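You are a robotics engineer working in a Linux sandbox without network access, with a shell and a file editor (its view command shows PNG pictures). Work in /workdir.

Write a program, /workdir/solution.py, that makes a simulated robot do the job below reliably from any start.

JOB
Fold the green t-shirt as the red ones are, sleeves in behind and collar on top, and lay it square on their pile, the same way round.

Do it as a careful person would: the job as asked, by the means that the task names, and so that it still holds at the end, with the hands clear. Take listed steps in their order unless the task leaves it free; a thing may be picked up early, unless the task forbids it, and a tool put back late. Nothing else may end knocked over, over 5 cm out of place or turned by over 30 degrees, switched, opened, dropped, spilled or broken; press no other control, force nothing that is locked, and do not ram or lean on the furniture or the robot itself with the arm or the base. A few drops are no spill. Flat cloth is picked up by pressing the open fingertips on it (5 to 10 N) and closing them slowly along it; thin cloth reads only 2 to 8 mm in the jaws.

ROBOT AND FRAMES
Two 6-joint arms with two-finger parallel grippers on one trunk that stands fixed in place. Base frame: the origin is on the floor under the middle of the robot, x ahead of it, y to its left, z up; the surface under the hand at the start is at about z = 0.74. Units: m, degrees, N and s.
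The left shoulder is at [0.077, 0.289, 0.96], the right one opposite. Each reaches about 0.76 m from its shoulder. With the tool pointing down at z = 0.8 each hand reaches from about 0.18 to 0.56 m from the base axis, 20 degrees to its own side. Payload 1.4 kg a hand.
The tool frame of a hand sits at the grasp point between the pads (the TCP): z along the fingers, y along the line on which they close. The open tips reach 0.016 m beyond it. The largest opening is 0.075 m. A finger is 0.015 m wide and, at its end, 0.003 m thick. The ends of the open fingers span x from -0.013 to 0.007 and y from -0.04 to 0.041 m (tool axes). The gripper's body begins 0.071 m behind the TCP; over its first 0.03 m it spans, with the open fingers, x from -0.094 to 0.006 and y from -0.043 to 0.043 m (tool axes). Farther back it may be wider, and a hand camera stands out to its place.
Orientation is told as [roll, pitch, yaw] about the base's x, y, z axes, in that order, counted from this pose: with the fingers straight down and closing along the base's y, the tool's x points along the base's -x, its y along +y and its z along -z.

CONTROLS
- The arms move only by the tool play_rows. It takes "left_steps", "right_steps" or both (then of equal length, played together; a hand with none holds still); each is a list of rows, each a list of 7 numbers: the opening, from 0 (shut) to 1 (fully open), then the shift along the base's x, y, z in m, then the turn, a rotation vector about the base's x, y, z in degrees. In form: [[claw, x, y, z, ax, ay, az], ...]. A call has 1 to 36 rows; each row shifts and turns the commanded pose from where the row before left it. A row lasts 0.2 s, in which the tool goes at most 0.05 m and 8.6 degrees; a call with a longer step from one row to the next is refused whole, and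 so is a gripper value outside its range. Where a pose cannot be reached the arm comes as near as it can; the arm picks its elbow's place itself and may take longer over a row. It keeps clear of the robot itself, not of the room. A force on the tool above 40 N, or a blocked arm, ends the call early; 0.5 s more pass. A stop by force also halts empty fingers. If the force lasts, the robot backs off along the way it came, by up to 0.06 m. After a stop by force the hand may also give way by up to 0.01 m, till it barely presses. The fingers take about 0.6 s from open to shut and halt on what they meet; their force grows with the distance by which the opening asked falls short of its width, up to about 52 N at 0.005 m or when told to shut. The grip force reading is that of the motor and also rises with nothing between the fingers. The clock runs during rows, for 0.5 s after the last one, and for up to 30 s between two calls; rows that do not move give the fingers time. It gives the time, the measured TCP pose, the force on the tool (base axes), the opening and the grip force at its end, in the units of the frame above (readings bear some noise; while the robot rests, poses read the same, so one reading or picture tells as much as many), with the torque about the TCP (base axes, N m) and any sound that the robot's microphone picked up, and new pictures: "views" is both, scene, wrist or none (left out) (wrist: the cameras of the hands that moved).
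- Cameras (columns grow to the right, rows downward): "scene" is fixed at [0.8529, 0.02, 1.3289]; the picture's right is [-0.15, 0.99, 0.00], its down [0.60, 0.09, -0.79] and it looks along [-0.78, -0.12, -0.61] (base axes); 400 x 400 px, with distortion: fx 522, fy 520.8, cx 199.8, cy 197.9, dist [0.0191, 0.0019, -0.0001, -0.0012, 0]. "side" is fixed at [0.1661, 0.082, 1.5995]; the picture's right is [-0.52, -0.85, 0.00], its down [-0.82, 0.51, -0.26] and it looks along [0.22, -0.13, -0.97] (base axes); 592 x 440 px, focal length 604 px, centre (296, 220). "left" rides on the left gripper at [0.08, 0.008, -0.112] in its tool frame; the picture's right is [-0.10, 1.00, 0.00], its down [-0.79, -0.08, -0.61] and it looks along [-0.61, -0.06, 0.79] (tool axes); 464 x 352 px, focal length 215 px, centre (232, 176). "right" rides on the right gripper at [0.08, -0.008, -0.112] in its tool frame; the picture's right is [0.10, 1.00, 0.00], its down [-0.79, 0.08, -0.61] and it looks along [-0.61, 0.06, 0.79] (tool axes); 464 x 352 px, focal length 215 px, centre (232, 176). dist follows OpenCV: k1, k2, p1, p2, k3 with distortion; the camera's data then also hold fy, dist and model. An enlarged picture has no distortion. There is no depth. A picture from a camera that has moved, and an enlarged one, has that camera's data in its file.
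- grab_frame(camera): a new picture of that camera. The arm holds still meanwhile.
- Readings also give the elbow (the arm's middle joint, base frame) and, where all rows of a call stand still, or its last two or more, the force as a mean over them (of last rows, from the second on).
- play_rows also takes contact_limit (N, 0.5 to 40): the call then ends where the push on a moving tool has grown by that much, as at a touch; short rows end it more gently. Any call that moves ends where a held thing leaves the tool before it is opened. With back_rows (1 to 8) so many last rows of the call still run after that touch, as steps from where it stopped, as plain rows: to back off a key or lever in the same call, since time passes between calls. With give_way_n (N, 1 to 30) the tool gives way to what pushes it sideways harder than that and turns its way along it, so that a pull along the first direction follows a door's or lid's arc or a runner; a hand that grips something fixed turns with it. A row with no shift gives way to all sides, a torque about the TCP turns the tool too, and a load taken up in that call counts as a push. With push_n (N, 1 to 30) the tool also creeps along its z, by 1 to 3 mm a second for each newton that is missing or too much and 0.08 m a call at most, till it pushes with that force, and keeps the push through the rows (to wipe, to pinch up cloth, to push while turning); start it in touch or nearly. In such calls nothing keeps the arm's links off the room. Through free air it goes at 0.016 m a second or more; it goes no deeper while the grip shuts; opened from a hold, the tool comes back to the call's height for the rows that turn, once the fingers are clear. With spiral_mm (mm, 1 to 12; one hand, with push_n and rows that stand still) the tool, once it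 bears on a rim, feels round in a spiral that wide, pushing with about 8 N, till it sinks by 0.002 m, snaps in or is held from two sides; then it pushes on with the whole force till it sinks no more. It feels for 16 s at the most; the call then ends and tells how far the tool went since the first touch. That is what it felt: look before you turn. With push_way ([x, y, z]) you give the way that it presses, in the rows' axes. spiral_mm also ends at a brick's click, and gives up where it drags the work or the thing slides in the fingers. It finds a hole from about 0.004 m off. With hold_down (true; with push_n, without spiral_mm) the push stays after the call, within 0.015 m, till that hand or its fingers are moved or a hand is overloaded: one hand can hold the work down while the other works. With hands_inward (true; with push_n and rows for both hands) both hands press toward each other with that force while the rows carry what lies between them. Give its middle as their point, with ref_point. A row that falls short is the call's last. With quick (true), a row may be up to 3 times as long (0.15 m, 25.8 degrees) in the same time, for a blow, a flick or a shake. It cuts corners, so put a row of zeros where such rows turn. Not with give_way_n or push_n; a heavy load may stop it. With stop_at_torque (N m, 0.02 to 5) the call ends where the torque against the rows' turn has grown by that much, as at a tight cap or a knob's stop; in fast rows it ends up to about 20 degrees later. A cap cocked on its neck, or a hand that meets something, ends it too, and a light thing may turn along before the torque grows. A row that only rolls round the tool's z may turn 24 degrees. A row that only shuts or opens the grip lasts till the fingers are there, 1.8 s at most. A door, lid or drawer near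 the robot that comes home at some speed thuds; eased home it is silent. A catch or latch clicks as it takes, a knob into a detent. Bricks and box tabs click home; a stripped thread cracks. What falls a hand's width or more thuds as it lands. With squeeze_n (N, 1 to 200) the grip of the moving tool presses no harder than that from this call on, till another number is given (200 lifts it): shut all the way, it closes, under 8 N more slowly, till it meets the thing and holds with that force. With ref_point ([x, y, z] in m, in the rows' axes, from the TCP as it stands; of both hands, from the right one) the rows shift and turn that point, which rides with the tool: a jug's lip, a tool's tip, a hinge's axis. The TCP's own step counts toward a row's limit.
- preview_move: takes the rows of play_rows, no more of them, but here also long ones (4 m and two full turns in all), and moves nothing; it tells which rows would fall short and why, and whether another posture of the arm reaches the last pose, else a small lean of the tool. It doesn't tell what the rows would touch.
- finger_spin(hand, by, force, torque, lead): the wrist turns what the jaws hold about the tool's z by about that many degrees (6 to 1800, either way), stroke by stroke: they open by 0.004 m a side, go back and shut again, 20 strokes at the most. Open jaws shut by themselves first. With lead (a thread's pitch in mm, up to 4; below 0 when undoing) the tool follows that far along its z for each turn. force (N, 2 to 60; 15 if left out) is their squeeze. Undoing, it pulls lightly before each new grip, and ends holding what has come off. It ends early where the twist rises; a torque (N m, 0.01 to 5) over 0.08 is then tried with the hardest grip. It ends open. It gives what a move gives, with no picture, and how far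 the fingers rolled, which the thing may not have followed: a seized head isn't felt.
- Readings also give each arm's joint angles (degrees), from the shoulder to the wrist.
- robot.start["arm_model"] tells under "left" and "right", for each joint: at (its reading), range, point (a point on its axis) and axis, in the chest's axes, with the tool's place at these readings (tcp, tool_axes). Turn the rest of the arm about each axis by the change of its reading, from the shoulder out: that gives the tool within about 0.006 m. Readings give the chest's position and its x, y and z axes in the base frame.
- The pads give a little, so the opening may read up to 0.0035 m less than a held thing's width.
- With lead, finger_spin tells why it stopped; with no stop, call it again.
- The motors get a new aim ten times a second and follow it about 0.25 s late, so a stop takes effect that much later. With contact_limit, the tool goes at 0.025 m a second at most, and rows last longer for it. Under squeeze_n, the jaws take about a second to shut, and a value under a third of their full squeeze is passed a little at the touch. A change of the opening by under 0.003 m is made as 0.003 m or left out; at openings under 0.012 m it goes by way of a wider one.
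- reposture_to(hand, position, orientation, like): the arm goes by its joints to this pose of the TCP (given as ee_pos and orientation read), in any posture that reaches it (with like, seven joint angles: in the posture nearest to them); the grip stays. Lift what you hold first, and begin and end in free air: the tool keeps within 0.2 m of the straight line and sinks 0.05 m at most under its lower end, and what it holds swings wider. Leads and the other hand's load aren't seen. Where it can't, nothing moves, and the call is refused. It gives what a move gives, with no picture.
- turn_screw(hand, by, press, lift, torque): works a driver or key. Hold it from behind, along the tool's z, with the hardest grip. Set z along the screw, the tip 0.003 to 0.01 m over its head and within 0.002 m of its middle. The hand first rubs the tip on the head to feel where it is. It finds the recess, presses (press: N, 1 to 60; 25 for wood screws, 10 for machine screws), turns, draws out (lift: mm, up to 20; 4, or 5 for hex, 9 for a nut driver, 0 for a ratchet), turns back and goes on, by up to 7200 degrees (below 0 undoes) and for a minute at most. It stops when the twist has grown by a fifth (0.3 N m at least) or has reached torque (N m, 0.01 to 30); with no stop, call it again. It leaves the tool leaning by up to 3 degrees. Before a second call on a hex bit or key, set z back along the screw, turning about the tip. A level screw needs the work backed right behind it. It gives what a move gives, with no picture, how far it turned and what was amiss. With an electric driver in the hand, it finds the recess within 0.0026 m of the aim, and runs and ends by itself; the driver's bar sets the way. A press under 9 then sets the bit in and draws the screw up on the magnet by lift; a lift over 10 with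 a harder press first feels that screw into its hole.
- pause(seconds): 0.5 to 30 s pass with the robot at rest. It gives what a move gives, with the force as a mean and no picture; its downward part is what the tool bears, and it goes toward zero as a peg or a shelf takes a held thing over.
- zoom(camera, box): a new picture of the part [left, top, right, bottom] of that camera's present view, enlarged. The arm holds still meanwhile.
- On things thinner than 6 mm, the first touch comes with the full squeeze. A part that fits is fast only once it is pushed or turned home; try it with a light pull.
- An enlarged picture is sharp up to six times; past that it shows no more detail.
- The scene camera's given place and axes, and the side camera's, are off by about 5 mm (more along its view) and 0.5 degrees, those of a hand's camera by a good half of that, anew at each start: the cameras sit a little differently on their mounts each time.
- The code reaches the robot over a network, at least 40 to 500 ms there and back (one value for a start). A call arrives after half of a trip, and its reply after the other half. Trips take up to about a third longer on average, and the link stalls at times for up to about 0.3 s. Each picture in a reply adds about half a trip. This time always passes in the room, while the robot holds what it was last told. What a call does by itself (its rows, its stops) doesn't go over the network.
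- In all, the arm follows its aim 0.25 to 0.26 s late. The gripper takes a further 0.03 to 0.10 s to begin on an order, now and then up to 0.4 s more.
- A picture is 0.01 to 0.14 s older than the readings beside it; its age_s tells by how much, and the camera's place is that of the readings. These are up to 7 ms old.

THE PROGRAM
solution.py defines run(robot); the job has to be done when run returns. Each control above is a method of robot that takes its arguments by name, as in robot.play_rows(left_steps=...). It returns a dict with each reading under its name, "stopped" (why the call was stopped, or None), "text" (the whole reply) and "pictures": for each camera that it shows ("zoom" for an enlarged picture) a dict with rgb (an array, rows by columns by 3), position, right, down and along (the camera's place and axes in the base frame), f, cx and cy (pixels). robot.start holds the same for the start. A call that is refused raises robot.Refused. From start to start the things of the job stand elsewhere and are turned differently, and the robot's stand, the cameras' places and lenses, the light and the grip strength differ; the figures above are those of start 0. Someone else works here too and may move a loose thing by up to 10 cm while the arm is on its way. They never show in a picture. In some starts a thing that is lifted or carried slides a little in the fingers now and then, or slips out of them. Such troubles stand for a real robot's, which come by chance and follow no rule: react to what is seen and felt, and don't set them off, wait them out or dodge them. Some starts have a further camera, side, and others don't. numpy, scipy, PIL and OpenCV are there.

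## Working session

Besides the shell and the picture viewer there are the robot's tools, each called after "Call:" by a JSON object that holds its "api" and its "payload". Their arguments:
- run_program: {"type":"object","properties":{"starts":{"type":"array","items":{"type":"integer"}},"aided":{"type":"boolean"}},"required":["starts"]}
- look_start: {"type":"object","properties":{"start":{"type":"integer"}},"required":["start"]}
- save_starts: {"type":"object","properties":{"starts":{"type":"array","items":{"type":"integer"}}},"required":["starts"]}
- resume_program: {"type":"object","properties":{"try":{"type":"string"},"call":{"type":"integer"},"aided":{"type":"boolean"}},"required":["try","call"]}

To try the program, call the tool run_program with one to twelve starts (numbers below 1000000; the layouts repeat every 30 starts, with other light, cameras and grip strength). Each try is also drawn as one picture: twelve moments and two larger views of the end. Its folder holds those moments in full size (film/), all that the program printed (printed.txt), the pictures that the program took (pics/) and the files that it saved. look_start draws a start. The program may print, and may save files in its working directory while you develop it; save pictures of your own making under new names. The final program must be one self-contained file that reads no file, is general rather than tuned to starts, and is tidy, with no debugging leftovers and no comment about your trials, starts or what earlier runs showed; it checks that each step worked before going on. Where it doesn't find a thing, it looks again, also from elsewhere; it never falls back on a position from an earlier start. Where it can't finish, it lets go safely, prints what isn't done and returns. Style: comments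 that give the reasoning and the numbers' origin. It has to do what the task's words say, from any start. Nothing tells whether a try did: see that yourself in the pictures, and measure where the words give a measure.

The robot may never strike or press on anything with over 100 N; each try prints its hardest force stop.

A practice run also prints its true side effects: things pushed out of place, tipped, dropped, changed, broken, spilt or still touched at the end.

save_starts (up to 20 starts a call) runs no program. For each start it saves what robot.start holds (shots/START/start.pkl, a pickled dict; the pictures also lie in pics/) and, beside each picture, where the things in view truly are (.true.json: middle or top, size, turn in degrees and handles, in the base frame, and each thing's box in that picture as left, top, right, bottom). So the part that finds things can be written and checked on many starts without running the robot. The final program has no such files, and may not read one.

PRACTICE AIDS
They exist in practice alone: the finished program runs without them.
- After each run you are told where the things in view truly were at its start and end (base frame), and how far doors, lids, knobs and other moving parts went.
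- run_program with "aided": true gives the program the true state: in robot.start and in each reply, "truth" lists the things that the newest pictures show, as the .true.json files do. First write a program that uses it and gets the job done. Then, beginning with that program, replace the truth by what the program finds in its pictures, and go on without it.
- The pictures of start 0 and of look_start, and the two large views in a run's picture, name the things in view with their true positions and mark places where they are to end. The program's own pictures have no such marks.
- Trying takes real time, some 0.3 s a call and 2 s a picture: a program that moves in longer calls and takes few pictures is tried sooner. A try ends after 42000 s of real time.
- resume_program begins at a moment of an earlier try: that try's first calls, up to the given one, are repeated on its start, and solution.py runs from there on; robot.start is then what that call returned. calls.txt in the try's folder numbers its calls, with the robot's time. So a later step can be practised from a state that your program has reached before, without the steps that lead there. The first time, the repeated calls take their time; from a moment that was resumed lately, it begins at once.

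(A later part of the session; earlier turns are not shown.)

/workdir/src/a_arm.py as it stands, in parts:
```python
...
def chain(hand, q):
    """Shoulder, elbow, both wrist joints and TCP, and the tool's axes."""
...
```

```bash
cd /workdir && cat src/c_rig.py tools/dev.py tools/mk.sh exp/e4.py
```

```text
# ---------------------------------------------------------------- moving

class Rig:
    """The robot with its calibration. Postures (q) are joint readings, poses are true."""

    def __init__(self, robot):
        self.robot, self.reply = robot, robot.start
        self.calibration = Calibration()
        self.shift = {hand: np.zeros(3) for hand in HANDS}
        self.aim = {hand: self.posture(hand) for hand in HANDS}     # what the motors were last told
        self.grip = {hand: float(self.width(hand) > 0.02) for hand in HANDS}
        self.walls = []

    def posture(self, hand):
        return np.delete(self.reply[hand + "_joint angles"], 2)

    def width(self, hand):
        return self.reply[hand + "_gripper_width"]

    def pose(self, hand, q=None):
        q = self.posture(hand) if q is None else q
        p, R = forward(hand, q + self.calibration.offset(hand, q))
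        return p + self.shift[hand], R

    def solve(self, hand, p, R):
        """The posture for a true pose, or None. It stays 2 degrees inside the joints'
        ranges, and short of the straight elbow, where small steps swing the joints."""
        q = inverse(hand, p - self.shift[hand], R)
        if q is None:
            return None
        q = q - self.calibration.offset(hand, q)
        return q if (q > LOW + 2).all() and (q < HIGH - 2).all() and q[2] > 26 else None

    def calibrate(self, views):
        count = self.calibration.fit(views)
        self.shift = {hand: self.calibration.shift(hand) for hand in HANDS}
        return count

    def view(self, camera, picture=None):
        if picture is None:
            picture = self.robot.grab_frame(camera=camera)["pictures"][camera]
        return self.calibration.place(View(camera, picture, self.posture(camera) if camera in HANDS else None))

    def wrist_views(self):
        """The hand cameras' pictures that came with the last move."""
        return [self.view(hand, self.reply["pictures"][hand]) for hand in HANDS if hand in self.reply["pictures"]]

    def rows(self, hand, postures, grips):
        poses = [forward(hand, q) for q in (self.aim[hand], *postures)]
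        return [[float(grip), *(p1 - p0).tolist(), *Rotation.from_matrix(R1 @ R0.T).as_rotvec(degrees=True).tolist()]
                for (p0, R0), (p1, R1), grip in zip(poses, poses[1:], grips)]

    def play(self, postures, grips=None, **options):
        """Plays one row for each posture (hand -> list). True if all rows were played."""
        count = len(next(iter(postures.values())))
        grips = {hand: np.broadcast_to((grips or {}).get(hand, self.grip[hand]), count) for hand in postures}
        views = options.pop("views", "none")
        for first in range(0, count, 36):
            part = slice(first, first + 36)
            steps = {hand + "_steps": self.rows(hand, postures[hand][part], grips[hand][part]) for hand in postures}
            if max(max(norm(np.array(r)[:, 1:4]).max() / 0.05, norm(np.array(r)[:, 4:]).max() / 8.6)
                   for r in steps.values()) > 0.99:
                options["quick"] = True
            self.reply = self.robot.play_rows(views=views if part.stop >= count else "none", **steps, **options)
            for hand in postures:
                self.aim[hand], self.grip[hand] = postures[hand][part][-1], float(grips[hand][part][-1])
            if self.reply["stopped"] or "out of reach" in self.reply["text"]:
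                self.aim.update({hand: self.posture(hand) for hand in postures})
                return False
        return True

    def spaced(self, routes, speed):
        """Routes (hand -> equally many postures) cut into rows at about `speed` m/s.
        The joints go straight from posture to posture, so they stay in their ranges."""
        routes = {hand: np.array([self.aim[hand], *route]) for hand, route in routes.items()}
        knots = np.arange(len(next(iter(routes.values()))))
        fine = np.linspace(0, knots[-1], 6 * knots[-1] + 1)
        rows = np.full(len(fine) - 1, 1e-4)
        for hand, route in routes.items():
            poses = [forward(hand, q) for q in np.array([np.interp(fine, knots, joint) for joint in route.T]).T]
            shift = norm(np.diff([p for p, _ in poses], axis=0))
            turns = Rotation.from_matrix([R for _, R in poses])
            turn = np.degrees((turns[1:] * turns[:-1].inv()).magnitude())
            rows = np.maximum(rows, np.maximum(shift / (0.2 * speed), turn / min(22, max(8, 40 * speed))))
        clock = np.r_[0, np.cumsum(rows)]
        stops = np.interp(np.linspace(0, clock[-1], math.ceil(clock[-1]) + 1)[1:], clock, fine)
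        return {hand: list(np.array([np.interp(stops, knots, joint) for joint in route.T]).T)
                for hand, route in routes.items()}

    def move(self, routes, speed=0.24, grips=None, rest=0, **options):
        postures = {hand: path + path[-1:] * rest for hand, path in self.spaced(routes, speed).items()}
        return self.play(postures, grips, **options)


def leaning(hand, p, yaw, tilt):
    """Tool axes for fingers closing across `yaw`, their tips swung out from the shoulder."""
    out = heading(p - SHOULDER[hand])
    return rz(out) @ ry(-tilt) @ rz(yaw - out) @ DOWN


def level(yaw, tilt):
    """Tool axes with both fingertips equally high, swung out along `yaw`."""
    return rz(yaw) @ ry(-tilt) @ DOWN


# Postures for the first look round: high, low and far, with the wrist turned
# each way, so that every joint's offset shows. They keep within 0.45 m of the
# robot's middle, since walls aren't known yet, and the hands 0.25 m apart.
LOOK_ROUND = np.array([
    [28, 10, 89, 79, 90, 6], [25, 30, 84, 66, 90, 30], [20, 10, 70, 85, 70, 100], [10, 30, 60, 86, 90, 110],
    [-10, 25, 70, 80, 65, 90], [-22, 8, 88, 82, 90, 35], [0, -11, 91, 80, 90, 0], [8, 45, 58, 58, 90, 0],
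    [15, 28, 96, 56, 100, -35], [20, 10, 70, 85, 110, -70], [10, 20, 65, 85, 120, -90], [10, 30, 60, 86, 90, -110],
    [-15, 23, 76, 72, 90, -40], [24, 5, 88, 84, 90, 20]], float)


def look_round(rig):
    views = []
    for q in LOOK_ROUND:
        rig.move({hand: [q] for hand in HANDS}, 0.4, {hand: 0 for hand in HANDS}, rest=1, views="wrist")
        views += rig.wrist_views()
    return views + [rig.view(camera) for camera in ("scene", "side") if camera in rig.robot.start["pictures"]]


# ======================= development harness (not part of the final program)
import time, pickle, os, traceback
cv2.setNumThreads(1)
np.set_printoptions(precision=3, suppress=True, linewidth=200)
_T0 = time.time()
_N = [0]
def log(*a):
    with open('log.txt', 'a') as f: print(*a, file=f)
def _plain(v):
    if isinstance(v, dict): return {k: _plain(x) for k, x in v.items()}
    if isinstance(v, (list, tuple)): return [_plain(x) for x in v]
    if type(v).__module__ in ('numpy', 'builtins') : return v
    return {'__cls__': type(v).__name__, **{k: _plain(x) for k, x in vars(v).items() if k not in ('robot', 'xy', 'reply')}}
def trace(tag, *a, **data):
    log('   #', tag, *a)
    if data:
        with open(f'tr_{_N[0]:03d}_{tag}.pkl', 'wb') as f: pickle.dump(_plain(dict(data, truth=_TR[0], call=_N[0])), f)
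_TR = [None]
class Recorder:
    def __init__(s, robot): s._r = robot; s.start = robot.start; s.Refused = robot.Refused; s._truth(robot.start)
    def _truth(s, r):
        for t in r.get('truth') or []:
            if 'green' in t['name'] and t != _TR[0]:
                _TR[0] = t; log('   T', {k: t.get(k) for k in ('own_corners', 'neck', 'lies_open', 'top_z')})
    def __getattr__(s, name):
        def call(**kw):
            r = getattr(s._r, name)(**kw); _N[0] += 1
            o = f"{_N[0]} [{r.get('time', 0):.1f}|{time.time()-_T0:.0f}] {name}"
            if name == 'play_rows':
                for h in HANDS:
                    if h + '_steps' in kw: o += f" {h[0]}{len(kw[h+'_steps'])}:{np.array(r[h+'_ee_pos'])} F{r[h+'_ft_force']} w{r[h+'_gripper_width']}"
            for k, v in r.items():
                if k not in ('stopped', 'text', 'time', 'pictures', 'truth', 'chest position', 'chest axes', 'arm_model', 'stops so far') and not k.startswith(('left_', 'right_')) and 'joints allow' not in k: o += f' |!! {k}: {v}'
            log(o); s._truth(r)
            return r
        return call
#!/bin/bash
# usage: mk.sh exp/file.py   (dev build: src/*.py + harness + experiment)
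cd /workdir; (echo "import os;os.environ['OPENBLAS_NUM_THREADS']='1'"; cat src/*.py tools/dev.py "$@") > solution.py; python3 -c "import ast;ast.parse(open('solution.py').read())"; date
def run(robot):
    robot=Recorder(robot);rig=Rig(robot)
    views=look_round(rig);n=rig.calibrate(views)
    trace('cal',n,rig.calibration.x,rig.shift,views=views,x=rig.calibration.x)
    D=[]
    for px,py,yaw,tilt in [(0.3,0.24,0,0),(0.45,0.24,60,0),(0.6,0.24,0,24),(0.68,0.24,0,40)]:
        Q=lambda h,z:rig.solve(h,np.array([px,py*SIDE[h],z]),level(yaw*SIDE[h],tilt))
        rig.move({h:[Q(h,0.85),Q(h,0.78)] for h in HANDS},grips={h:0.6 for h in HANDS})
        for z in (0.765,0.755,0.745,0.735,0.725):
            rig.move({h:[Q(h,z)] for h in HANDS},rest=2)
            for h in HANDS:
                D.append((h,px,z,rig.aim[h],rig.posture(h),rig.reply[h+'_ft_force'],rig.pose(h)))
                log('  ',h,px,z,rig.pose(h)[0],rig.aim[h]-rig.posture(h))
        rig.move({h:[Q(h,0.76)] for h in HANDS},rest=2)
        if px in (0.3,0.6):
            rig.play({h:[rig.aim[h]]*10 for h in HANDS},push_n=7);log(rig.reply['text'])
        rig.move({h:[Q(h,0.85)] for h in HANDS},rest=2)
        for h in HANDS: log('  up',h,rig.pose(h)[0],rig.aim[h]-rig.posture(h));rig.aim[h]=rig.posture(h)
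    trace('press',D=D)
```

```bash
cd /workdir && cat > /tmp/lr.py <<'E'
import os
exec(open('src/a_arm.py').read()+open('src/b_cal.py').read()+open('src/c_rig.py').read())
np.set_printoptions(precision=3,suppress=True)
L=np.array([
    [22, 10, 89, 79, 90, 6], [18, 24, 80, 70, 90, 30], [6, 10, 70, 85, 70, 100], [4, 30, 60, 86, 90, 110],
    [-10, 25, 70, 80, 65, 90], [-22, 8, 88, 82, 90, 35], [0, -11, 91, 80, 90, 0], [8, 40, 56, 60, 90, 0],
    [15, 22, 94, 60, 100, -35], [20, 10, 70, 85, 110, -70], [10, 20, 65, 85, 120, -90], [10, 30, 60, 86, 90, -110],
    [-15, 23, 76, 72, 90, -40], [20, 5, 88, 84, 90, 20]], float)
for q in L:
    J,R=chain('left',q); cam=J[-1]+R@[0.08,0.008,-0.112]
    print(q,J[-1],cam,R@[-.61,-.06,.79])
E
python3 /tmp/lr.py
```

```text
[22. 10. 89. 79. 90.  6.] [0.32  0.19  0.999] [0.241 0.221 1.108] [ 0.595 -0.236 -0.768]
[18. 24. 80. 70. 90. 30.] [0.402 0.166 0.957] [0.311 0.16  1.061] [ 0.685  0.044 -0.727]
[  6.  10.  70.  85.  70. 100.] [0.408 0.165 1.115] [0.375 0.131 1.245] [ 0.232  0.281 -0.931]
[  4.  30.  60.  86.  90. 110.] [0.485 0.229 1.01 ] [0.491 0.15  1.123] [-0.055  0.599 -0.799]
[-10.  25.  70.  80.  65.  90.] [0.472 0.261 1.032] [0.457 0.233 1.166] [ 0.104  0.241 -0.965]
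[-22.   8.  88.  82.  90.  35.] [0.328 0.381 1.014] [0.274 0.317 1.124] [ 0.408  0.489 -0.771]
[  0. -11.  91.  80.  90.   0.] [0.301 0.3   1.08 ] [0.188 0.308 1.158] [ 0.843 -0.06  -0.534]
[ 8. 40. 56. 60. 90.  0.] [0.552 0.231 0.959] [0.436 0.255 1.029] [ 0.862 -0.182 -0.474]
[ 15.  22.  94.  60. 100. -35.] [0.408 0.262 0.916] [0.349 0.311 1.031] [ 0.439 -0.382 -0.813]
[ 20.  10.  70.  85. 110. -70.] [0.41  0.274 1.109] [0.372 0.325 1.231] [ 0.27  -0.404 -0.874]
[ 10.  20.  65.  85. 120. -90.] [0.458 0.353 1.096] [0.445 0.369 1.232] [ 0.088 -0.151 -0.985]
[  10.   30.   60.   86.   90. -110.] [0.489 0.266 1.01 ] [0.529 0.333 1.124] [-0.302 -0.508 -0.807]
[-15.  23.  76.  72.  90. -40.] [0.419 0.425 0.981] [0.333 0.462 1.083] [ 0.642 -0.282 -0.713]
[20.  5. 88. 84. 90. 20.] [0.301 0.196 1.028] [0.216 0.206 1.136] [ 0.648 -0.074 -0.758]
```

View /workdir/start0/pics/000_side.png

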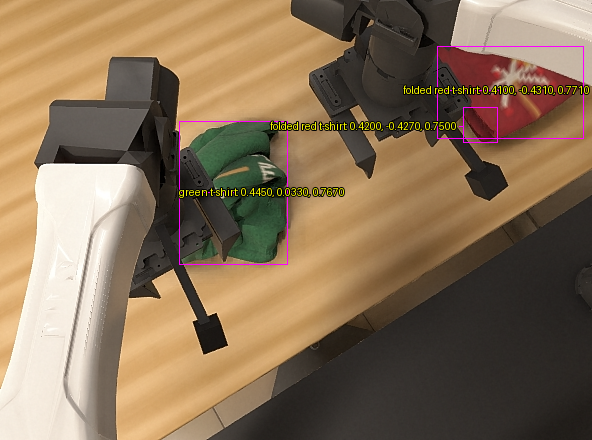

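View /workdir/start0/pics/000_scene.png

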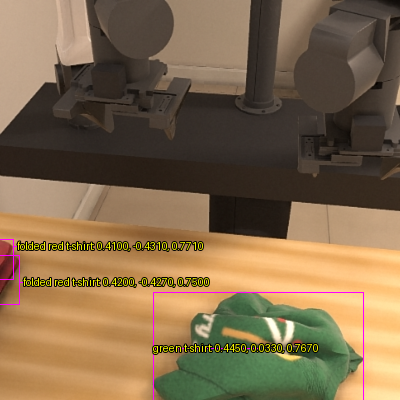

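```bash
cd /workdir && python3 - <<'E'
s=open('src/c_rig.py').read()
a=s.index('LOOK_ROUND = np.array([');b=s.index('def look_round')
s=s[:a]+'''LOOK_ROUND = np.array([
    [22, 10, 89, 79, 90, 6], [18, 24, 80, 70, 90, 30], [4, 10, 70, 85, 70, 100], [4, 30, 60, 86, 90, 110],
    [-10, 25, 70, 80, 65, 90], [-22, 8, 88, 82, 90, 35], [0, -11, 91, 80, 90, 0], [8, 40, 56, 60, 90, 0],
    [15, 22, 94, 60, 100, -35], [20, 10, 70, 85, 110, -70], [10, 20, 65, 85, 120, -90], [10, 30, 60, 86, 90, -110],
    [-15, 23, 76, 72, 90, -40], [20, 5, 88, 84, 90, 20]], float)


'''+s[b:]
open('src/c_rig.py','w').write(s)
E
tools/mk.sh exp/e4.py
```

```text
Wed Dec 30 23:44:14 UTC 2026
```

Call:
{"api": "run_program", "payload": {"starts": [0,15,29,12], "aided": true}}

```text
start 0: the program ran to its end; ended at 78 s after 50 calls; force stops 0; side effects: none; picture: runs/008_start0/film.png
truly, at the start (base frame, m): green t-shirt middle [0.445, 0.033, 0.767], its own corners (two of the hem, then the upper outer ends) [[0.434, 0.119, 0.742], [0.435, 0.077, 0.742], [0.497, -0.016, 0.741], [0.393, 0.094, 0.751]], the middle of its top edge [0.438, 0.127, 0.743], 24% lying open; folded red t-shirt middle [0.41, -0.431, 0.771], turned -89.0 degrees; folded red t-shirt middle [0.42, -0.427, 0.75], turned -91.0 degrees
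truly, at the end (base frame, m): green t-shirt middle [0.445, 0.033, 0.767], its own corners (two of the hem, then the upper outer ends) [[0.434, 0.119, 0.742], [0.435, 0.077, 0.742], [0.497, -0.016, 0.741], [0.393, 0.094, 0.751]], the middle of its top edge [0.438, 0.127, 0.743], 24% lying open; folded red t-shirt middle [0.42, -0.427, 0.75], turned -91.0 degrees; folded red t-shirt middle [0.41, -0.431, 0.771], turned -89.0 degrees

start 15: the program ran to its end; ended at 87 s after 50 calls; force stops 0; side effects: none; picture: runs/008_start15/film.png
truly, at the start (base frame, m): green t-shirt middle [0.388, 0.025, 0.767], its own corners (two of the hem, then the upper outer ends) [[0.356, 0.106, 0.742], [0.368, 0.065, 0.742], [0.45, -0.011, 0.741], [0.323, 0.072, 0.751]], the middle of its top edge [0.359, 0.114, 0.743], 24% lying open; folded red t-shirt middle [0.41, -0.431, 0.771], turned -89.0 degrees; folded red t-shirt middle [0.42, -0.427, 0.75], turned -91.0 degrees
truly, at the end (base frame, m): green t-shirt middle [0.388, 0.025, 0.767], its own corners (two of the hem, then the upper outer ends) [[0.356, 0.106, 0.742], [0.368, 0.065, 0.742], [0.45, -0.011, 0.741], [0.323, 0.072, 0.751]], the middle of its top edge [0.359, 0.114, 0.743], 24% lying open; folded red t-shirt middle [0.41, -0.431, 0.771], turned -89.0 degrees

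start 29: the program ran to its end; ended at 82 s after 50 calls; force stops 0; side effects: none; picture: runs/008_start29/film.png
truly, at the start (base frame, m): green t-shirt middle [0.409, 0.033, 0.767], its own corners (two of the hem, then the upper outer ends) [[0.423, 0.119, 0.742], [0.412, 0.079, 0.742], [0.444, -0.029, 0.741], [0.377, 0.107, 0.751]], the middle of its top edge [0.429, 0.125, 0.743], 24% lying open; folded red t-shirt middle [0.41, -0.431, 0.771], turned -89.0 degrees; folded red t-shirt middle [0.42, -0.427, 0.75], turned -91.0 degrees
truly, at the end (base frame, m): green t-shirt middle [0.409, 0.033, 0.767], its own corners (two of the hem, then the upper outer ends) [[0.423, 0.119, 0.742], [0.412, 0.079, 0.742], [0.444, -0.029, 0.741], [0.377, 0.107, 0.751]], the middle of its top edge [0.429, 0.125, 0.743], 24% lying open; folded red t-shirt middle [0.42, -0.427, 0.75], turned -91.0 degrees; folded red t-shirt middle [0.41, -0.431, 0.771], turned -89.0 degrees

start 12: the program ran to its end; ended at 85 s after 50 calls; force stops 1, the hardest at 40 N; side effects: none; picture: runs/008_start12/film.png
truly, at the start (base frame, m): green t-shirt middle [0.387, 0.017, 0.767], its own corners (two of the hem, then the upper outer ends) [[0.424, 0.096, 0.742], [0.403, 0.06, 0.742], [0.405, -0.052, 0.741], [0.376, 0.097, 0.751]], the middle of its top edge [0.431, 0.1, 0.743], 24% lying open; folded red t-shirt middle [0.41, -0.431, 0.771], turned -89.0 degrees; folded red t-shirt middle [0.42, -0.427, 0.75], turned -91.0 degrees
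truly, at the end (base frame, m): green t-shirt middle [0.387, 0.017, 0.767], its own corners (two of the hem, then the upper outer ends) [[0.424, 0.096, 0.742], [0.403, 0.06, 0.742], [0.405, -0.052, 0.741], [0.376, 0.097, 0.751]], the middle of its top edge [0.431, 0.1, 0.743], 24% lying open; folded red t-shirt middle [0.42, -0.427, 0.75], turned -91.0 degrees; folded red t-shirt middle [0.41, -0.431, 0.771], turned -89.0 degrees
```

```bash
cd /workdir; cat runs/008_start0/log.txt | cut -c1-330 | sed -n 14,140p
```

```text
13 [20.7|80] play_rows l7:[0.419 0.426 0.981] F[0.8, 0.7, -0.4] w0.0 r7:[ 0.419 -0.426  0.979] F[3.1, -1.2, 0.7] w0.0
14 [22.4|82] play_rows l5:[0.301 0.191 1.027] F[-1.6, 1.6, -2.9] w0.0 r5:[ 0.303 -0.195  1.025] F[1.7, 0.5, 1.1] w0.0
15 [0.0|83] grab_frame |!! taken: 
16 [0.0|84] grab_frame |!! taken: 
   # cal 1440 [ 0.484 -0.969  0.751  3.205  2.382  0.394 -0.123  0.176  0.009  0.004 -0.003 -0.003 -0.01   0.004  0.004 -0.023 -0.135 -0.02   0.478 -0.959  3.818  0.036  0.243  0.353 -0.     0.001  0.004 -0.012
 -0.005  0.006  0.049 -0.057 -0.026 -0.002 -0.     0.002  0.044 -0.151  0.234 -0.018 -0.002  0.011 -0.144 -0.809 -0.135 -0.03 ] {'left': array([ 0.002, -0.007, -0.001]), 'right': array([-0.01 , -0.009,  0.004])}
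17 [31.9|100] play_rows l6:[0.314 0.238 0.778] F[0.6, 0.5, 2.5] w0.0445 r6:[ 0.315 -0.232  0.778] F[0.1, 1.2, 2.8] w0.0445
18 [33.1|102] play_rows l3:[0.313 0.239 0.763] F[0.3, 0.3, 0.0] w0.0445 r3:[ 0.313 -0.233  0.763] F[-0.6, 1.1, 1.6] w0.0445
   left 0.3 0.765 [0.301 0.239 0.765] [-0.322 -0.014  0.205 -0.142 -0.282 -0.232]
   right 0.3 0.765 [ 0.302 -0.237  0.767] [-0.431  0.037  0.765 -0.702  0.059 -0.673]
19 [34.3|103] play_rows l3:[0.314 0.239 0.755] F[-0.9, 0.0, 4.2] w0.0445 r3:[ 0.314 -0.234  0.755] F[0.5, 1.1, 3.8] w0.0445
   left 0.3 0.755 [0.301 0.239 0.758] [-0.322  0.399  0.396 -0.757 -0.282 -0.332]
   right 0.3 0.755 [ 0.303 -0.237  0.76 ] [-0.231  0.577  0.698 -0.987  0.159 -0.373]
20 [35.5|105] play_rows l3:[0.314 0.239 0.755] F[-1.9, 0.5, 12.1] w0.0445 r3:[ 0.314 -0.234  0.755] F[-2.3, 0.4, 12.6] w0.0445
   left 0.3 0.745 [0.302 0.239 0.757] [-0.222  2.177  0.791 -2.842 -0.082 -0.132]
   right 0.3 0.745 [ 0.303 -0.237  0.759] [-0.231  2.376  0.939 -3.037  0.159 -0.473]
21 [36.7|107] play_rows l3:[0.314 0.239 0.754] F[-3.6, 1.6, 19.5] w0.0443 r3:[ 0.314 -0.234  0.754] F[-5.0, -0.9, 21.2] w0.0445
   left 0.3 0.735 [0.302 0.239 0.756] [-0.222  3.915  1.09  -5.089  0.018 -0.132]
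   right 0.3 0.735 [ 0.302 -0.238  0.758] [-0.231  4.13   1.086 -5.147  0.159 -0.473]
22 [37.9|108] play_rows l3:[0.314 0.238 0.752] F[-4.6, 2.2, 30.3] w0.0443 r3:[ 0.314 -0.233  0.754] F[-4.8, -1.7, 29.7] w0.0445
   left 0.3 0.725 [0.302 0.238 0.755] [-0.322  5.407  1.592 -7.494  0.018 -0.132]
   right 0.3 0.725 [ 0.303 -0.237  0.758] [-0.231  5.532  1.938 -7.913  0.259 -0.373]
23 [39.1|110] play_rows l3:[0.311 0.24  0.757] F[1.8, -1.6, -0.5] w0.0445 r3:[ 0.314 -0.234  0.755] F[4.8, 2.4, 0.5] w0.0445
24 [41.7|114] play_rows l10:[0.314 0.239 0.755] F[-0.8, -0.6, 9.2] w0.0445 r10:[ 0.314 -0.234  0.755] F[2.6, 1.1, 9.2] w0.0445
time: 41.7
left_ee_pos: [0.3142, 0.2391, 0.755]
left_orientation: [-2.9, -2.5, 0.0]
left_ft_force: [-0.8, -0.6, 9.2]
left_mean force: [-0.86, 0.02, 8.33]
left_wrist_torque: [0.22, 0.0, -0.04]
left_gripper_width: 0.0445
left_gripper_force: 0.1
left_joint angles: [10.2, 26.5, 0.0, 129.6, 20.9, 87.6, 10.2]
left_elbow: [0.1949, 0.276, 1.196]
right_ee_pos: [0.3138, -0.234, 0.7549]
right_orientation: [-0.6, -0.2, 3.7]
right_ft_force: [2.6, 1.1, 9.2]
right_mean force: [2.14, 1.79, 9.01]
right_wrist_torque: [-0.17, 0.04, -0.05]
right_gripper_width: 0.0445
right_gripper_force: 0.0
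right_joint angles: [13.4, 28.7, 0.0, 126.2, 25.1, 90.7, 9.7]
right_elbow: [0.203, -0.2659, 1.1919]
left joints allow a turn about the tool's z of: [130.0, -110.0]
right joints allow a turn about the tool's z of: [110.0, -130.0]
chest position: [-0.0004, 0.0001, 0.9601]
chest axes: [[1.0, 0.0, 0.0002], [0.0, 1.0, 0.0], [-0.0002, 0.0, 1.0]]
25 [43.3|115] play_rows l4:[0.31  0.239 0.834] F[-0.4, 0.2, -1.3] w0.0445 r4:[ 0.312 -0.235  0.833] F[-0.8, -0.1, -1.4] w0.0445
  up left [0.299 0.239 0.837] [-0.322 -1.589 -1.614  3.132  0.018 -0.232]
  up right [ 0.301 -0.239  0.838] [ 0.069 -1.811 -0.909  2.696  0.259 -0.073]
26 [45.5|118] play_rows l8:[0.465 0.242 0.783] F[0.5, 0.2, 2.9] w0.0445 r8:[ 0.459 -0.237  0.781] F[-0.8, 0.1, 1.9] w0.0445
27 [46.7|119] play_rows l3:[0.465 0.243 0.769] F[-0.2, -0.5, 0.4] w0.0445 r3:[ 0.46  -0.238  0.766] F[-0.5, 0.6, 0.9] w0.0445
   left 0.45 0.765 [0.452 0.24  0.769] [-0.068  0.279  0.693 -0.789 -0.082  0.122]
   right 0.45 0.765 [ 0.451 -0.243  0.77 ] [ 0.329  0.378  0.616 -1.056 -0.041  0.787]
28 [47.9|121] play_rows l3:[0.466 0.243 0.759] F[0.2, -0.7, 1.3] w0.0445 r3:[ 0.459 -0.238  0.757] F[-0.5, 0.5, 0.2] w0.0445
   left 0.45 0.755 [0.454 0.24  0.759] [-0.068  0.157  0.948 -0.728 -0.082  0.122]
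   right 0.45 0.755 [ 0.45  -0.243  0.76 ] [ 0.329  0.532  0.434 -1.034 -0.041  0.787]
29 [49.1|122] play_rows l3:[0.466 0.244 0.758] F[0.0, -0.7, 5.5] w0.0446 r3:[ 0.46  -0.237  0.755] F[-1.3, 0.7, 5.6] w0.0446
   left 0.45 0.745 [0.453 0.24  0.758] [ 0.032  1.284  1.116 -2.13  -0.082  0.122]
   right 0.45 0.745 [ 0.451 -0.242  0.759] [ 0.229  1.635  0.663 -2.172 -0.041  0.787]
30 [50.3|124] play_rows l3:[0.466 0.244 0.757] F[-3.0, 1.2, 9.3] w0.0446 r3:[ 0.46  -0.237  0.754] F[-3.8, -0.6, 10.0] w0.0446
   left 0.45 0.735 [0.453 0.24  0.757] [ 0.032  2.559  1.298 -3.591  0.118  0.222]
   right 0.45 0.735 [ 0.451 -0.242  0.758] [ 0.229  2.884  0.804 -3.667  0.059  0.787]
31 [51.5|125] play_rows l3:[0.466 0.244 0.756] F[-3.4, -0.1, 15.1] w0.0446 r3:[ 0.46  -0.237  0.753] F[-7.2, -1.1, 14.3] w0.0446
   left 0.45 0.725 [0.454 0.24  0.756] [ 0.132  3.778  1.592 -5.11   0.218  0.322]
   right 0.45 0.725 [ 0.451 -0.242  0.758] [ 0.329  4.177  0.857 -5.019  0.259  0.887]
32 [52.7|127] play_rows l3:[0.464 0.244 0.759] F[2.7, -0.4, 0.2] w0.0445 r3:[ 0.455 -0.237  0.756] F[0.6, -0.2, -0.6] w0.0445
33 [54.1|128] play_rows l4:[0.465 0.243 0.849] F[-0.8, -1.0, -1.5] w0.0445 r4:[ 0.457 -0.237  0.845] F[-0.5, 0.7, -1.6] w0.0445
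  up left [0.453 0.24  0.849] [ 0.032 -0.745  0.969 -0.3    0.218  0.122]
  up right [ 0.449 -0.242  0.85 ] [ 0.329  0.022 -0.16  -0.085  0.259  0.787]
34 [56.5|131] play_rows l9:[0.612 0.246 0.787] F[4.1, 0.4, 0.9] w0.0445 r9:[ 0.615 -0.237  0.785] F[1.2, -0.1, 1.9] w0.0445
35 [57.7|133] play_rows l3:[0.612 0.246 0.774] F[-1.3, 1.2, 0.6] w0.0445 r3:[ 0.615 -0.237  0.77 ] F[-0.2, -0.2, -0.2] w0.0445
   left 0.6 0.765 [0.599 0.242 0.771] [ 0.293  1.434 -1.406  0.598  0.124 -0.121]
   right 0.6 0.765 [ 0.602 -0.241  0.772] [ 0.163  0.78  -0.047 -0.078  0.043 -0.324]
36 [59.0|134] play_rows l3:[0.612 0.246 0.764] F[-0.2, -0.5, 0.3] w0.0445 r3:[ 0.615 -0.237  0.76 ] F[-0.9, -0.7, -0.2] w0.0445
   left 0.6 0.755 [0.6   0.242 0.761] [ 0.293  1.357 -1.386  0.652  0.124 -0.121]
   right 0.6 0.755 [ 0.603 -0.241  0.762] [ 0.163  0.673  0.065 -0.086  0.043 -0.324]
37 [60.2|136] play_rows l3:[0.612 0.246 0.762] F[-1.2, -0.3, 4.8] w0.0445 r3:[ 0.615 -0.237  0.759] F[-2.4, -1.3, 5.0] w0.0446
   left 0.6 0.745 [0.6   0.242 0.76 ] [ 0.293  2.338 -1.077 -0.54   0.124 -0.121]
   right 0.6 0.745 [ 0.603 -0.241  0.76 ] [ 0.163  1.73   0.052 -1.033  0.043 -0.324]
38 [61.4|138] play_rows l3:[0.612 0.246 0.761] F[-3.4, 0.7, 8.3] w0.0445 r3:[ 0.615 -0.237  0.758] F[-7.7, -2.1, 8.4] w0.0445
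   left 0.6 0.735 [0.6   0.242 0.759] [ 0.193  3.375 -0.978 -1.679  0.024 -0.121]
   right 0.6 0.735 [ 0.603 -0.241  0.759] [ 0.163  2.649  0.416 -2.419 -0.057 -0.324]
39 [62.6|140] play_rows l3:[0.612 0.246 0.761] F[-8.7, 1.0, 10.6] w0.0445 r3:[ 0.615 -0.236  0.757] F[-8.2, -1.3, 10.5] w0.0445
   left 0.6 0.725 [0.6   0.242 0.758] [ 0.193  4.466 -0.889 -2.864 -0.176 -0.121]
   right 0.6 0.725 [ 0.603 -0.24   0.759] [ 0.063  3.728  0.459 -3.544 -0.057 -0.324]
40 [63.8|141] play_rows l3:[0.609 0.245 0.764] F[-2.4, 0.8, 0.4] w0.0445 r3:[ 0.613 -0.237  0.76 ] F[5.2, 0.0, 0.2] w0.0445
41 [66.4|144] play_rows l10:[0.618 0.244 0.762] F[-7.2, 1.1, 6.1] w0.0445 r10:[ 0.618 -0.237  0.758] F[-7.5, -1.8, 7.2] w0.0445
time: 66.4
left_ee_pos: [0.6175, 0.2436, 0.7616]
left_orientation: [-2.3, -26.5, 0.4]
left_ft_force: [-7.2, 1.1, 6.1]
left_mean force: [-13.91, 1.73, 5.07]
left_wrist_torque: [-0.12, 0.04, -0.06]
left_gripper_width: 0.0445
left_gripper_force: 0.1
left_joint angles: [5.4, 62.7, 0.0, 60.7, 30.0, 90.3, 5.2]
left_elbow: [0.3131, 0.2761, 1.0809]
right_ee_pos: [0.6179, -0.2372, 0.7579]
right_orientation: [-2.6, -24.4, 3.9]
right_ft_force: [-7.5, -1.8, 7.2]
right_mean force: [-13.2, -1.74, 5.34]
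right_wrist_torque: [0.1, -0.02, 0.07]
right_gripper_width: 0.0445
right_gripper_force: 0.0
right_joint angles: [7.4, 66.0, 0.0, 54.4, 35.3, 94.1, 3.2]
right_elbow: [0.319, -0.2671, 1.0671]
left joints allow a turn about the tool's z of: [120.0, -110.0]
right joints allow a turn about the tool's z of: [110.0, -120.0]
chest position: [-0.0004, -0.0002, 0.96]
chest axes: [[1.0, 0.0, 0.0004], [0.0, 1.0, 0.0], [-0.0004, 0.0, 1.0]]
42 [67.8|146] play_rows l4:[0.622 0.244 0.828] F[-1.8, 0.5, -3.2] w0.0445 r4:[ 0.62  -0.236  0.822] F[-0.5, 0.4, -1.7] w0.0445
  up left [0.609 0.24  0.825] [-0.007 -4.729  3.326  0.85  -0.276 -0.221]
  up right [ 0.609 -0.24   0.825] [ 0.163 -4.268  2.422  1.717  0.043 -0.124]
43 [69.2|148] play_rows l4:[0.693 0.242 0.796] F[6.4, -1.1, 1.0] w0.0445 r4:[ 0.695 -0.235  0.79 ] F[-9.2, 0.0, 1.6] w0.0445
44 [70.4|149] play_rows l3:[0.694 0.242 0.783] F[0.1, 0.1, 0.3] w0.0445 r3:[ 0.696 -0.234  0.777] F[-0.2, 0.0, 0.7] w0.0445
   left 0.68 0.765 [0.683 0.237 0.776] [-0.174  0.97   0.272 -0.386  0.285 -0.068]
   right 0.68 0.765 [ 0.685 -0.238  0.778] [-0.097  0.473  1.658 -1.233  0.04  -0.183]
45 [71.6|150] play_rows l3:[0.693 0.243 0.772] F[0.6, 0.1, 0.1] w0.0445 r3:[ 0.695 -0.235  0.767] F[1.4, 0.1, 0.1] w0.0445
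   left 0.68 0.755 [0.682 0.238 0.765] [-0.074  1.28  -0.561  0.133  0.285 -0.068]
   right 0.68 0.755 [ 0.683 -0.238  0.767] [-0.097  0.968  0.49  -0.662  0.04  -0.183]
46 [72.8|152] play_rows l3:[0.694 0.242 0.766] F[-2.5, -0.2, 1.9] w0.0445 r3:[ 0.697 -0.235  0.76 ] F[-1.3, -0.3, 1.6] w0.0445
   left 0.68 0.745 [0.683 0.237 0.76 ] [-0.174  1.652 -0.319 -0.184  0.285 -0.068]
   right 0.68 0.745 [ 0.685 -0.238  0.76 ] [-0.097  1.239  0.468 -0.513  0.04  -0.183]
47 [74.0|154] play_rows l3:[0.697 0.242 0.766] F[-4.1, 0.6, 2.7] w0.0445 r3:[ 0.698 -0.235  0.759] F[-5.4, -0.2, 4.5] w0.0445
   left 0.68 0.735 [0.687 0.237 0.759] [-0.174  2.486 -0.202 -0.236  0.285 -0.068]
   right 0.68 0.735 [ 0.686 -0.239  0.76 ] [ 0.003  2.384  0.193 -1.085  0.04  -0.083]
```

```bash
cd /workdir && for s in 15 29 12; do echo == $s; grep -E "cal |0.735 \[|!!" runs/008_start$s/log.txt | cut -c1-260; done; sed -n 1,13p runs/008_start12/log.txt | cut -c1-200
```

```text
== 15
15 [0.0|91] grab_frame |!! taken: 
16 [0.0|92] grab_frame |!! taken: 
   # cal 1634 [ 0.544 -0.158 -0.122  1.191  0.393  5.97  -0.326  0.294  0.221  0.    -0.002  0.002 -0.011  0.002  0.007  0.532  0.264 -0.718  2.643  2.234  2.959  0.479  0.232  0.302 -0.    -0.001 -0.002 -0.009
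   left 0.3 0.735 [0.301 0.239 0.76 ] [ 0.116  4.286  1.252 -6.026  0.307 -0.011]
   right 0.3 0.735 [ 0.301 -0.24   0.758] [ 0.262  4.155  1.192 -5.81   0.266 -0.065]
   left 0.45 0.735 [0.453 0.239 0.761] [-0.222  3.12   1.129 -3.925 -0.293  0.252]
   right 0.45 0.735 [ 0.452 -0.239  0.758] [-0.09   2.659  1.369 -3.981  0.166  0.383]
   left 0.6 0.735 [0.603 0.24  0.762] [ 0.091  3.002  0.41  -2.701 -0.081 -0.463]
   right 0.6 0.735 [ 0.603 -0.242  0.76 ] [ 0.178  2.568  0.708 -2.684 -0.1   -0.299]
   left 0.68 0.735 [0.683 0.238 0.761] [-0.059  3.193 -0.735 -1.477  0.179 -0.085]
   right 0.68 0.735 [ 0.683 -0.238  0.76 ] [-0.018  2.854 -0.156 -1.842  0.474 -0.045]
== 29
15 [0.0|86] grab_frame |!! taken: 
16 [0.0|87] grab_frame |!! taken: 
   # cal 1445 [ 0.367 -1.492  0.746  1.92   1.175  0.014 -0.05   0.2    0.031  0.004 -0.001 -0.002 -0.009 -0.001  0.007  0.397 -0.622  0.288 -1.173  1.649 -0.405  0.023  0.201  0.133  0.003 -0.     0.001 -0.009
   left 0.3 0.735 [0.3   0.239 0.757] [-0.109  4.186  0.921 -5.269  0.225  0.043]
   right 0.3 0.735 [ 0.3   -0.24   0.758] [ 0.158  4.194  0.785 -5.38   0.251  0.36 ]
   left 0.45 0.735 [0.452 0.239 0.758] [-0.079  2.782  1.131 -3.711  0.225 -0.026]
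   right 0.45 0.735 [ 0.448 -0.242  0.757] [ 0.258  3.195 -0.137 -3.292  0.151  0.36 ]
   left 0.6 0.735 [0.601 0.24  0.76 ] [-0.059  3.226 -0.494 -2.062 -0.354 -0.414]
   right 0.6 0.735 [ 0.601 -0.243  0.758] [ 0.335  3.016 -0.708 -1.534  0.15  -0.149]
   left 0.68 0.735 [0.685 0.239 0.759] [-0.026  2.575 -0.111 -1.094 -0.084 -0.364]
   right 0.68 0.735 [ 0.684 -0.239  0.757] [-0.079  2.153  0.448 -1.719 -0.09  -0.17 ]
== 12
15 [0.0|91] grab_frame |!! taken: 
16 [0.0|92] grab_frame |!! taken: 
   # cal 1320 [ 0.195 -1.695  1.574 -4.926 -1.713 -0.55   0.243 -0.418  0.743 -0.001  0.003  0.005 -0.008  0.001  0.011 -0.403 -0.573  0.287  0.624 -0.101 -1.181  0.115  0.193  0.084  0.003 -0.003  0.002 -0.005
19 [37.4|113] play_rows l3:[0.3   0.236 0.757] F[-0.2, 0.7, -0.2] w0.0456 r3:[ 0.306 -0.243  0.758] F[-1.5, -0.8, 2.0] w0.0451 |!! stopped in row 2 (left hand): the force on the tool passed its limit at 40 N (the readings are from after the stop); the commande
   left 0.3 0.735 [0.297 0.241 0.763] [ 0.072  4.733  1.137 -7.146  0.213  0.417]
   right 0.3 0.735 [ 0.302 -0.238  0.757] [-0.325  4.293  0.777 -4.715  0.101 -0.247]
   left 0.45 0.735 [0.451 0.238 0.764] [-0.197  3.389  1.182 -4.696  0.213 -0.153]
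   right 0.45 0.735 [ 0.452 -0.242  0.757] [ 0.287  2.617  1.072 -3.587  0.101  0.364]
   left 0.6 0.735 [0.602 0.243 0.767] [ 0.286  4.191 -1.111 -1.994 -0.256 -0.043]
   right 0.6 0.735 [ 0.6   -0.24   0.759] [-0.047  2.786  0.145 -2.72  -0.179 -0.255]
   left 0.68 0.735 [0.69  0.24  0.766] [ 0.114  1.541  3.249 -3.176  0.118 -0.162]
   right 0.68 0.735 [ 0.683 -0.238  0.758] [-0.197  2.971 -1.13  -0.522  0.042  0.146]
   T {'own_corners': [[0.424, 0.096, 0.742], [0.403, 0.06, 0.742], [0.405, -0.052, 0.741], [0.376, 0.097, 0.751]], 'neck': [0.431, 0.1, 0.743], 'lies_open': 0.24, 'top_z': 0.816}
1 [1.2|3] play_rows l3:[0.318 0.189 0.996] F[-0.7, 0.2, -0.3] w0.0 r3:[ 0.32  -0.188  0.997] F[1.2, 1.7, 0.8] w0.0
2 [2.8|5] play_rows l3:[0.398 0.166 0.958] F[-3.5, -0.8, -0.2] w0.0 r3:[ 0.398 -0.164  0.962] F[-3.1, -1.0, -1.4] w0.0
3 [5.1|9] play_rows l7:[0.413 0.176 1.113] F[-0.8, -0.8, -2.4] w0.0 r7:[ 0.413 -0.176  1.117] F[7.1, 1.5, 6.7] w0.0
4 [6.6|13] play_rows l3:[0.488 0.229 1.011] F[2.4, -0.6, 1.2] w0.0 r3:[ 0.48  -0.225  1.012] F[-0.7, -0.3, 0.0] w0.0
5 [8.1|16] play_rows l3:[0.474 0.264 1.029] F[-7.4, -2.3, -4.7] w0.0 r3:[ 0.469 -0.26   1.03 ] F[6.0, -1.5, 2.6] w0.0
6 [10.3|39] play_rows l5:[0.329 0.379 1.016] F[1.8, -1.3, -0.3] w0.0 r5:[ 0.331 -0.378  1.014] F[1.9, -0.1, 2.9] w0.0
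7 [12.3|44] play_rows l5:[0.302 0.297 1.078] F[-1.1, 1.1, -1.9] w0.0 r5:[ 0.301 -0.301  1.081] F[4.2, -1.0, 3.5] w0.0
8 [14.3|48] play_rows l5:[0.557 0.229 0.964] F[2.4, -0.4, 2.9] w0.0 r5:[ 0.546 -0.229  0.954] F[-10.0, -1.6, -3.7] w0.0
9 [16.2|54] play_rows l5:[0.411 0.264 0.916] F[4.2, -0.9, 1.9] w0.0 r5:[ 0.407 -0.262  0.913] F[2.8, 0.4, 0.9] w0.0
10 [17.9|72] play_rows l4:[0.41  0.273 1.106] F[3.5, -0.8, 2.8] w0.0 r4:[ 0.41  -0.276  1.109] F[-1.9, -1.7, -3.0] w0.0
11 [19.5|75] play_rows l3:[0.454 0.35  1.095] F[-1.0, -1.5, -0.1] w0.0 r3:[ 0.458 -0.351  1.097] F[-1.8, -1.0, -1.5] w0.0
12 [21.4|80] play_rows l4:[0.487 0.267 1.012] F[-0.6, -1.3, 1.2] w0.0 r4:[ 0.486 -0.266  1.015] F[7.8, 0.4, 2.2] w0.0
```

```bash
cd /workdir && sed -n 14,40p runs/008_start12/log.txt | cut -c1-560; cat runs/008_start12/calls.txt | sed -n 15,22p | cut -c1-300
```

```text
13 [23.7|85] play_rows l7:[0.417 0.423 0.979] F[-3.3, -2.3, -2.6] w0.0 r7:[ 0.42  -0.426  0.98 ] F[-5.0, 0.6, -0.9] w0.0
14 [25.7|90] play_rows l5:[0.302 0.194 1.032] F[0.9, 0.0, 0.6] w0.0 r5:[ 0.303 -0.197  1.022] F[-3.0, -2.5, -1.4] w0.0
15 [0.0|91] grab_frame |!! taken: 
16 [0.0|92] grab_frame |!! taken: 
   # cal 1320 [ 0.195 -1.695  1.574 -4.926 -1.713 -0.55   0.243 -0.418  0.743 -0.001  0.003  0.005 -0.008  0.001  0.011 -0.403 -0.573  0.287  0.624 -0.101 -1.181  0.115  0.193  0.084  0.003 -0.003  0.002 -0.005
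  0.004  0.004  0.48  -0.642 -0.008 -0.005 -0.001 -0.005  0.354  0.108 -0.779 -0.004  0.002  0.004 -0.048 -0.942 -0.016  0.112] {'left': array([-0.018,  0.013,  0.008]), 'right': array([-0.003,  0.009,  0.001])}
17 [35.0|109] play_rows l6:[0.3   0.236 0.776] F[3.3, -2.5, 0.2] w0.0456 r6:[ 0.308 -0.241  0.778] F[-0.7, -1.2, 2.1] w0.0451
18 [36.3|111] play_rows l3:[0.301 0.237 0.761] F[0.6, -0.3, 0.2] w0.0456 r3:[ 0.307 -0.242  0.764] F[0.4, 0.4, 1.9] w0.0451
   left 0.3 0.765 [0.296 0.242 0.767] [ 0.272  1.065 -1.06   0.06   0.113  0.017]
   right 0.3 0.765 [ 0.301 -0.236  0.766] [-0.725  0.142  0.276 -0.117  0.101 -0.647]
19 [37.4|113] play_rows l3:[0.3   0.236 0.757] F[-0.2, 0.7, -0.2] w0.0456 r3:[ 0.306 -0.243  0.758] F[-1.5, -0.8, 2.0] w0.0451 |!! stopped in row 2 (left hand): the force on the tool passed its limit at 40 N (the readings are from after the stop); the commanded pose is now the measured one
   left 0.3 0.755 [0.295 0.241 0.763] [0. 0. 0. 0. 0. 0.]
   right 0.3 0.755 [ 0.301 -0.237  0.761] [0. 0. 0. 0. 0. 0.]
20 [38.7|114] play_rows l3:[0.302 0.236 0.757] F[-4.4, 1.8, 17.1] w0.0451 r3:[ 0.307 -0.244  0.755] F[-2.7, 1.0, 10.3] w0.0451
   left 0.3 0.745 [0.297 0.241 0.763] [ 0.172  3.024  0.73  -4.717  0.313  0.317]
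   right 0.3 0.745 [ 0.302 -0.238  0.758] [-0.325  2.483  0.506 -2.518  0.101 -0.247]
21 [40.1|116] play_rows l3:[0.302 0.236 0.757] F[-4.0, 1.9, 26.3] w0.0451 r3:[ 0.307 -0.244  0.755] F[-4.8, 1.0, 19.9] w0.0451
   left 0.3 0.735 [0.297 0.241 0.763] [ 0.072  4.733  1.137 -7.146  0.213  0.417]
   right 0.3 0.735 [ 0.302 -0.238  0.757] [-0.325  4.293  0.777 -4.715  0.101 -0.247]
22 [41.4|117] play_rows l3:[0.3   0.236 0.755] F[-4.5, 2.3, 33.0] w0.0451 r3:[ 0.308 -0.244  0.754] F[-2.6, 1.8, 30.0] w0.0451
   left 0.3 0.725 [0.295 0.241 0.761] [ 0.072  5.787  1.651 -9.73   0.413  0.417]
   right 0.3 0.725 [ 0.303 -0.238  0.757] [-0.325  5.754  1.553 -7.467  0.001 -0.247]
23 [42.8|119] play_rows l3:[0.302 0.236 0.757] F[5.0, -0.8, 4.9] w0.0454 r3:[ 0.305 -0.244  0.756] F[4.5, 1.0, -2.1] w0.0451
24 [45.5|122] play_rows l10:[0.302 0.236 0.757] F[2.0, -1.2, 10.5] w0.0454 r10:[ 0.305 -0.244  0.755] F[0.5, 0.7, 10.2] w0.0451
time: 45.5
left_ee_pos: [0.3018, 0.2363, 0.7571]
left_orientation: [2.8, 5.7, 0.6]
15 26.1 s grab_frame
16 26.4 s grab_frame
17 35.0 s play_rows
18 36.3 s play_rows
19 37.4 s play_rows
20 38.7 s play_rows
21 40.1 s play_rows
22 41.4 s play_rows
```

```bash
cd /workdir
ls runs runs/006_start15 runs/006_start15/pics v
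```

```text
runs:
002_start1
004_start0
005_start15
006_start0
006_start12
006_start29
006_start3
007_start0
007_start10
007_start15
007_start16
007_start2
007_start20
007_start21
007_start25
007_start27
007_start9
008_start0
008_start12
008_start15
008_start29

v:
a.jpg
scene.jpg
side.jpgls: cannot access 'runs/006_start15': No such file or directory
ls: cannot access 'runs/006_start15/pics': No such file or directory
```

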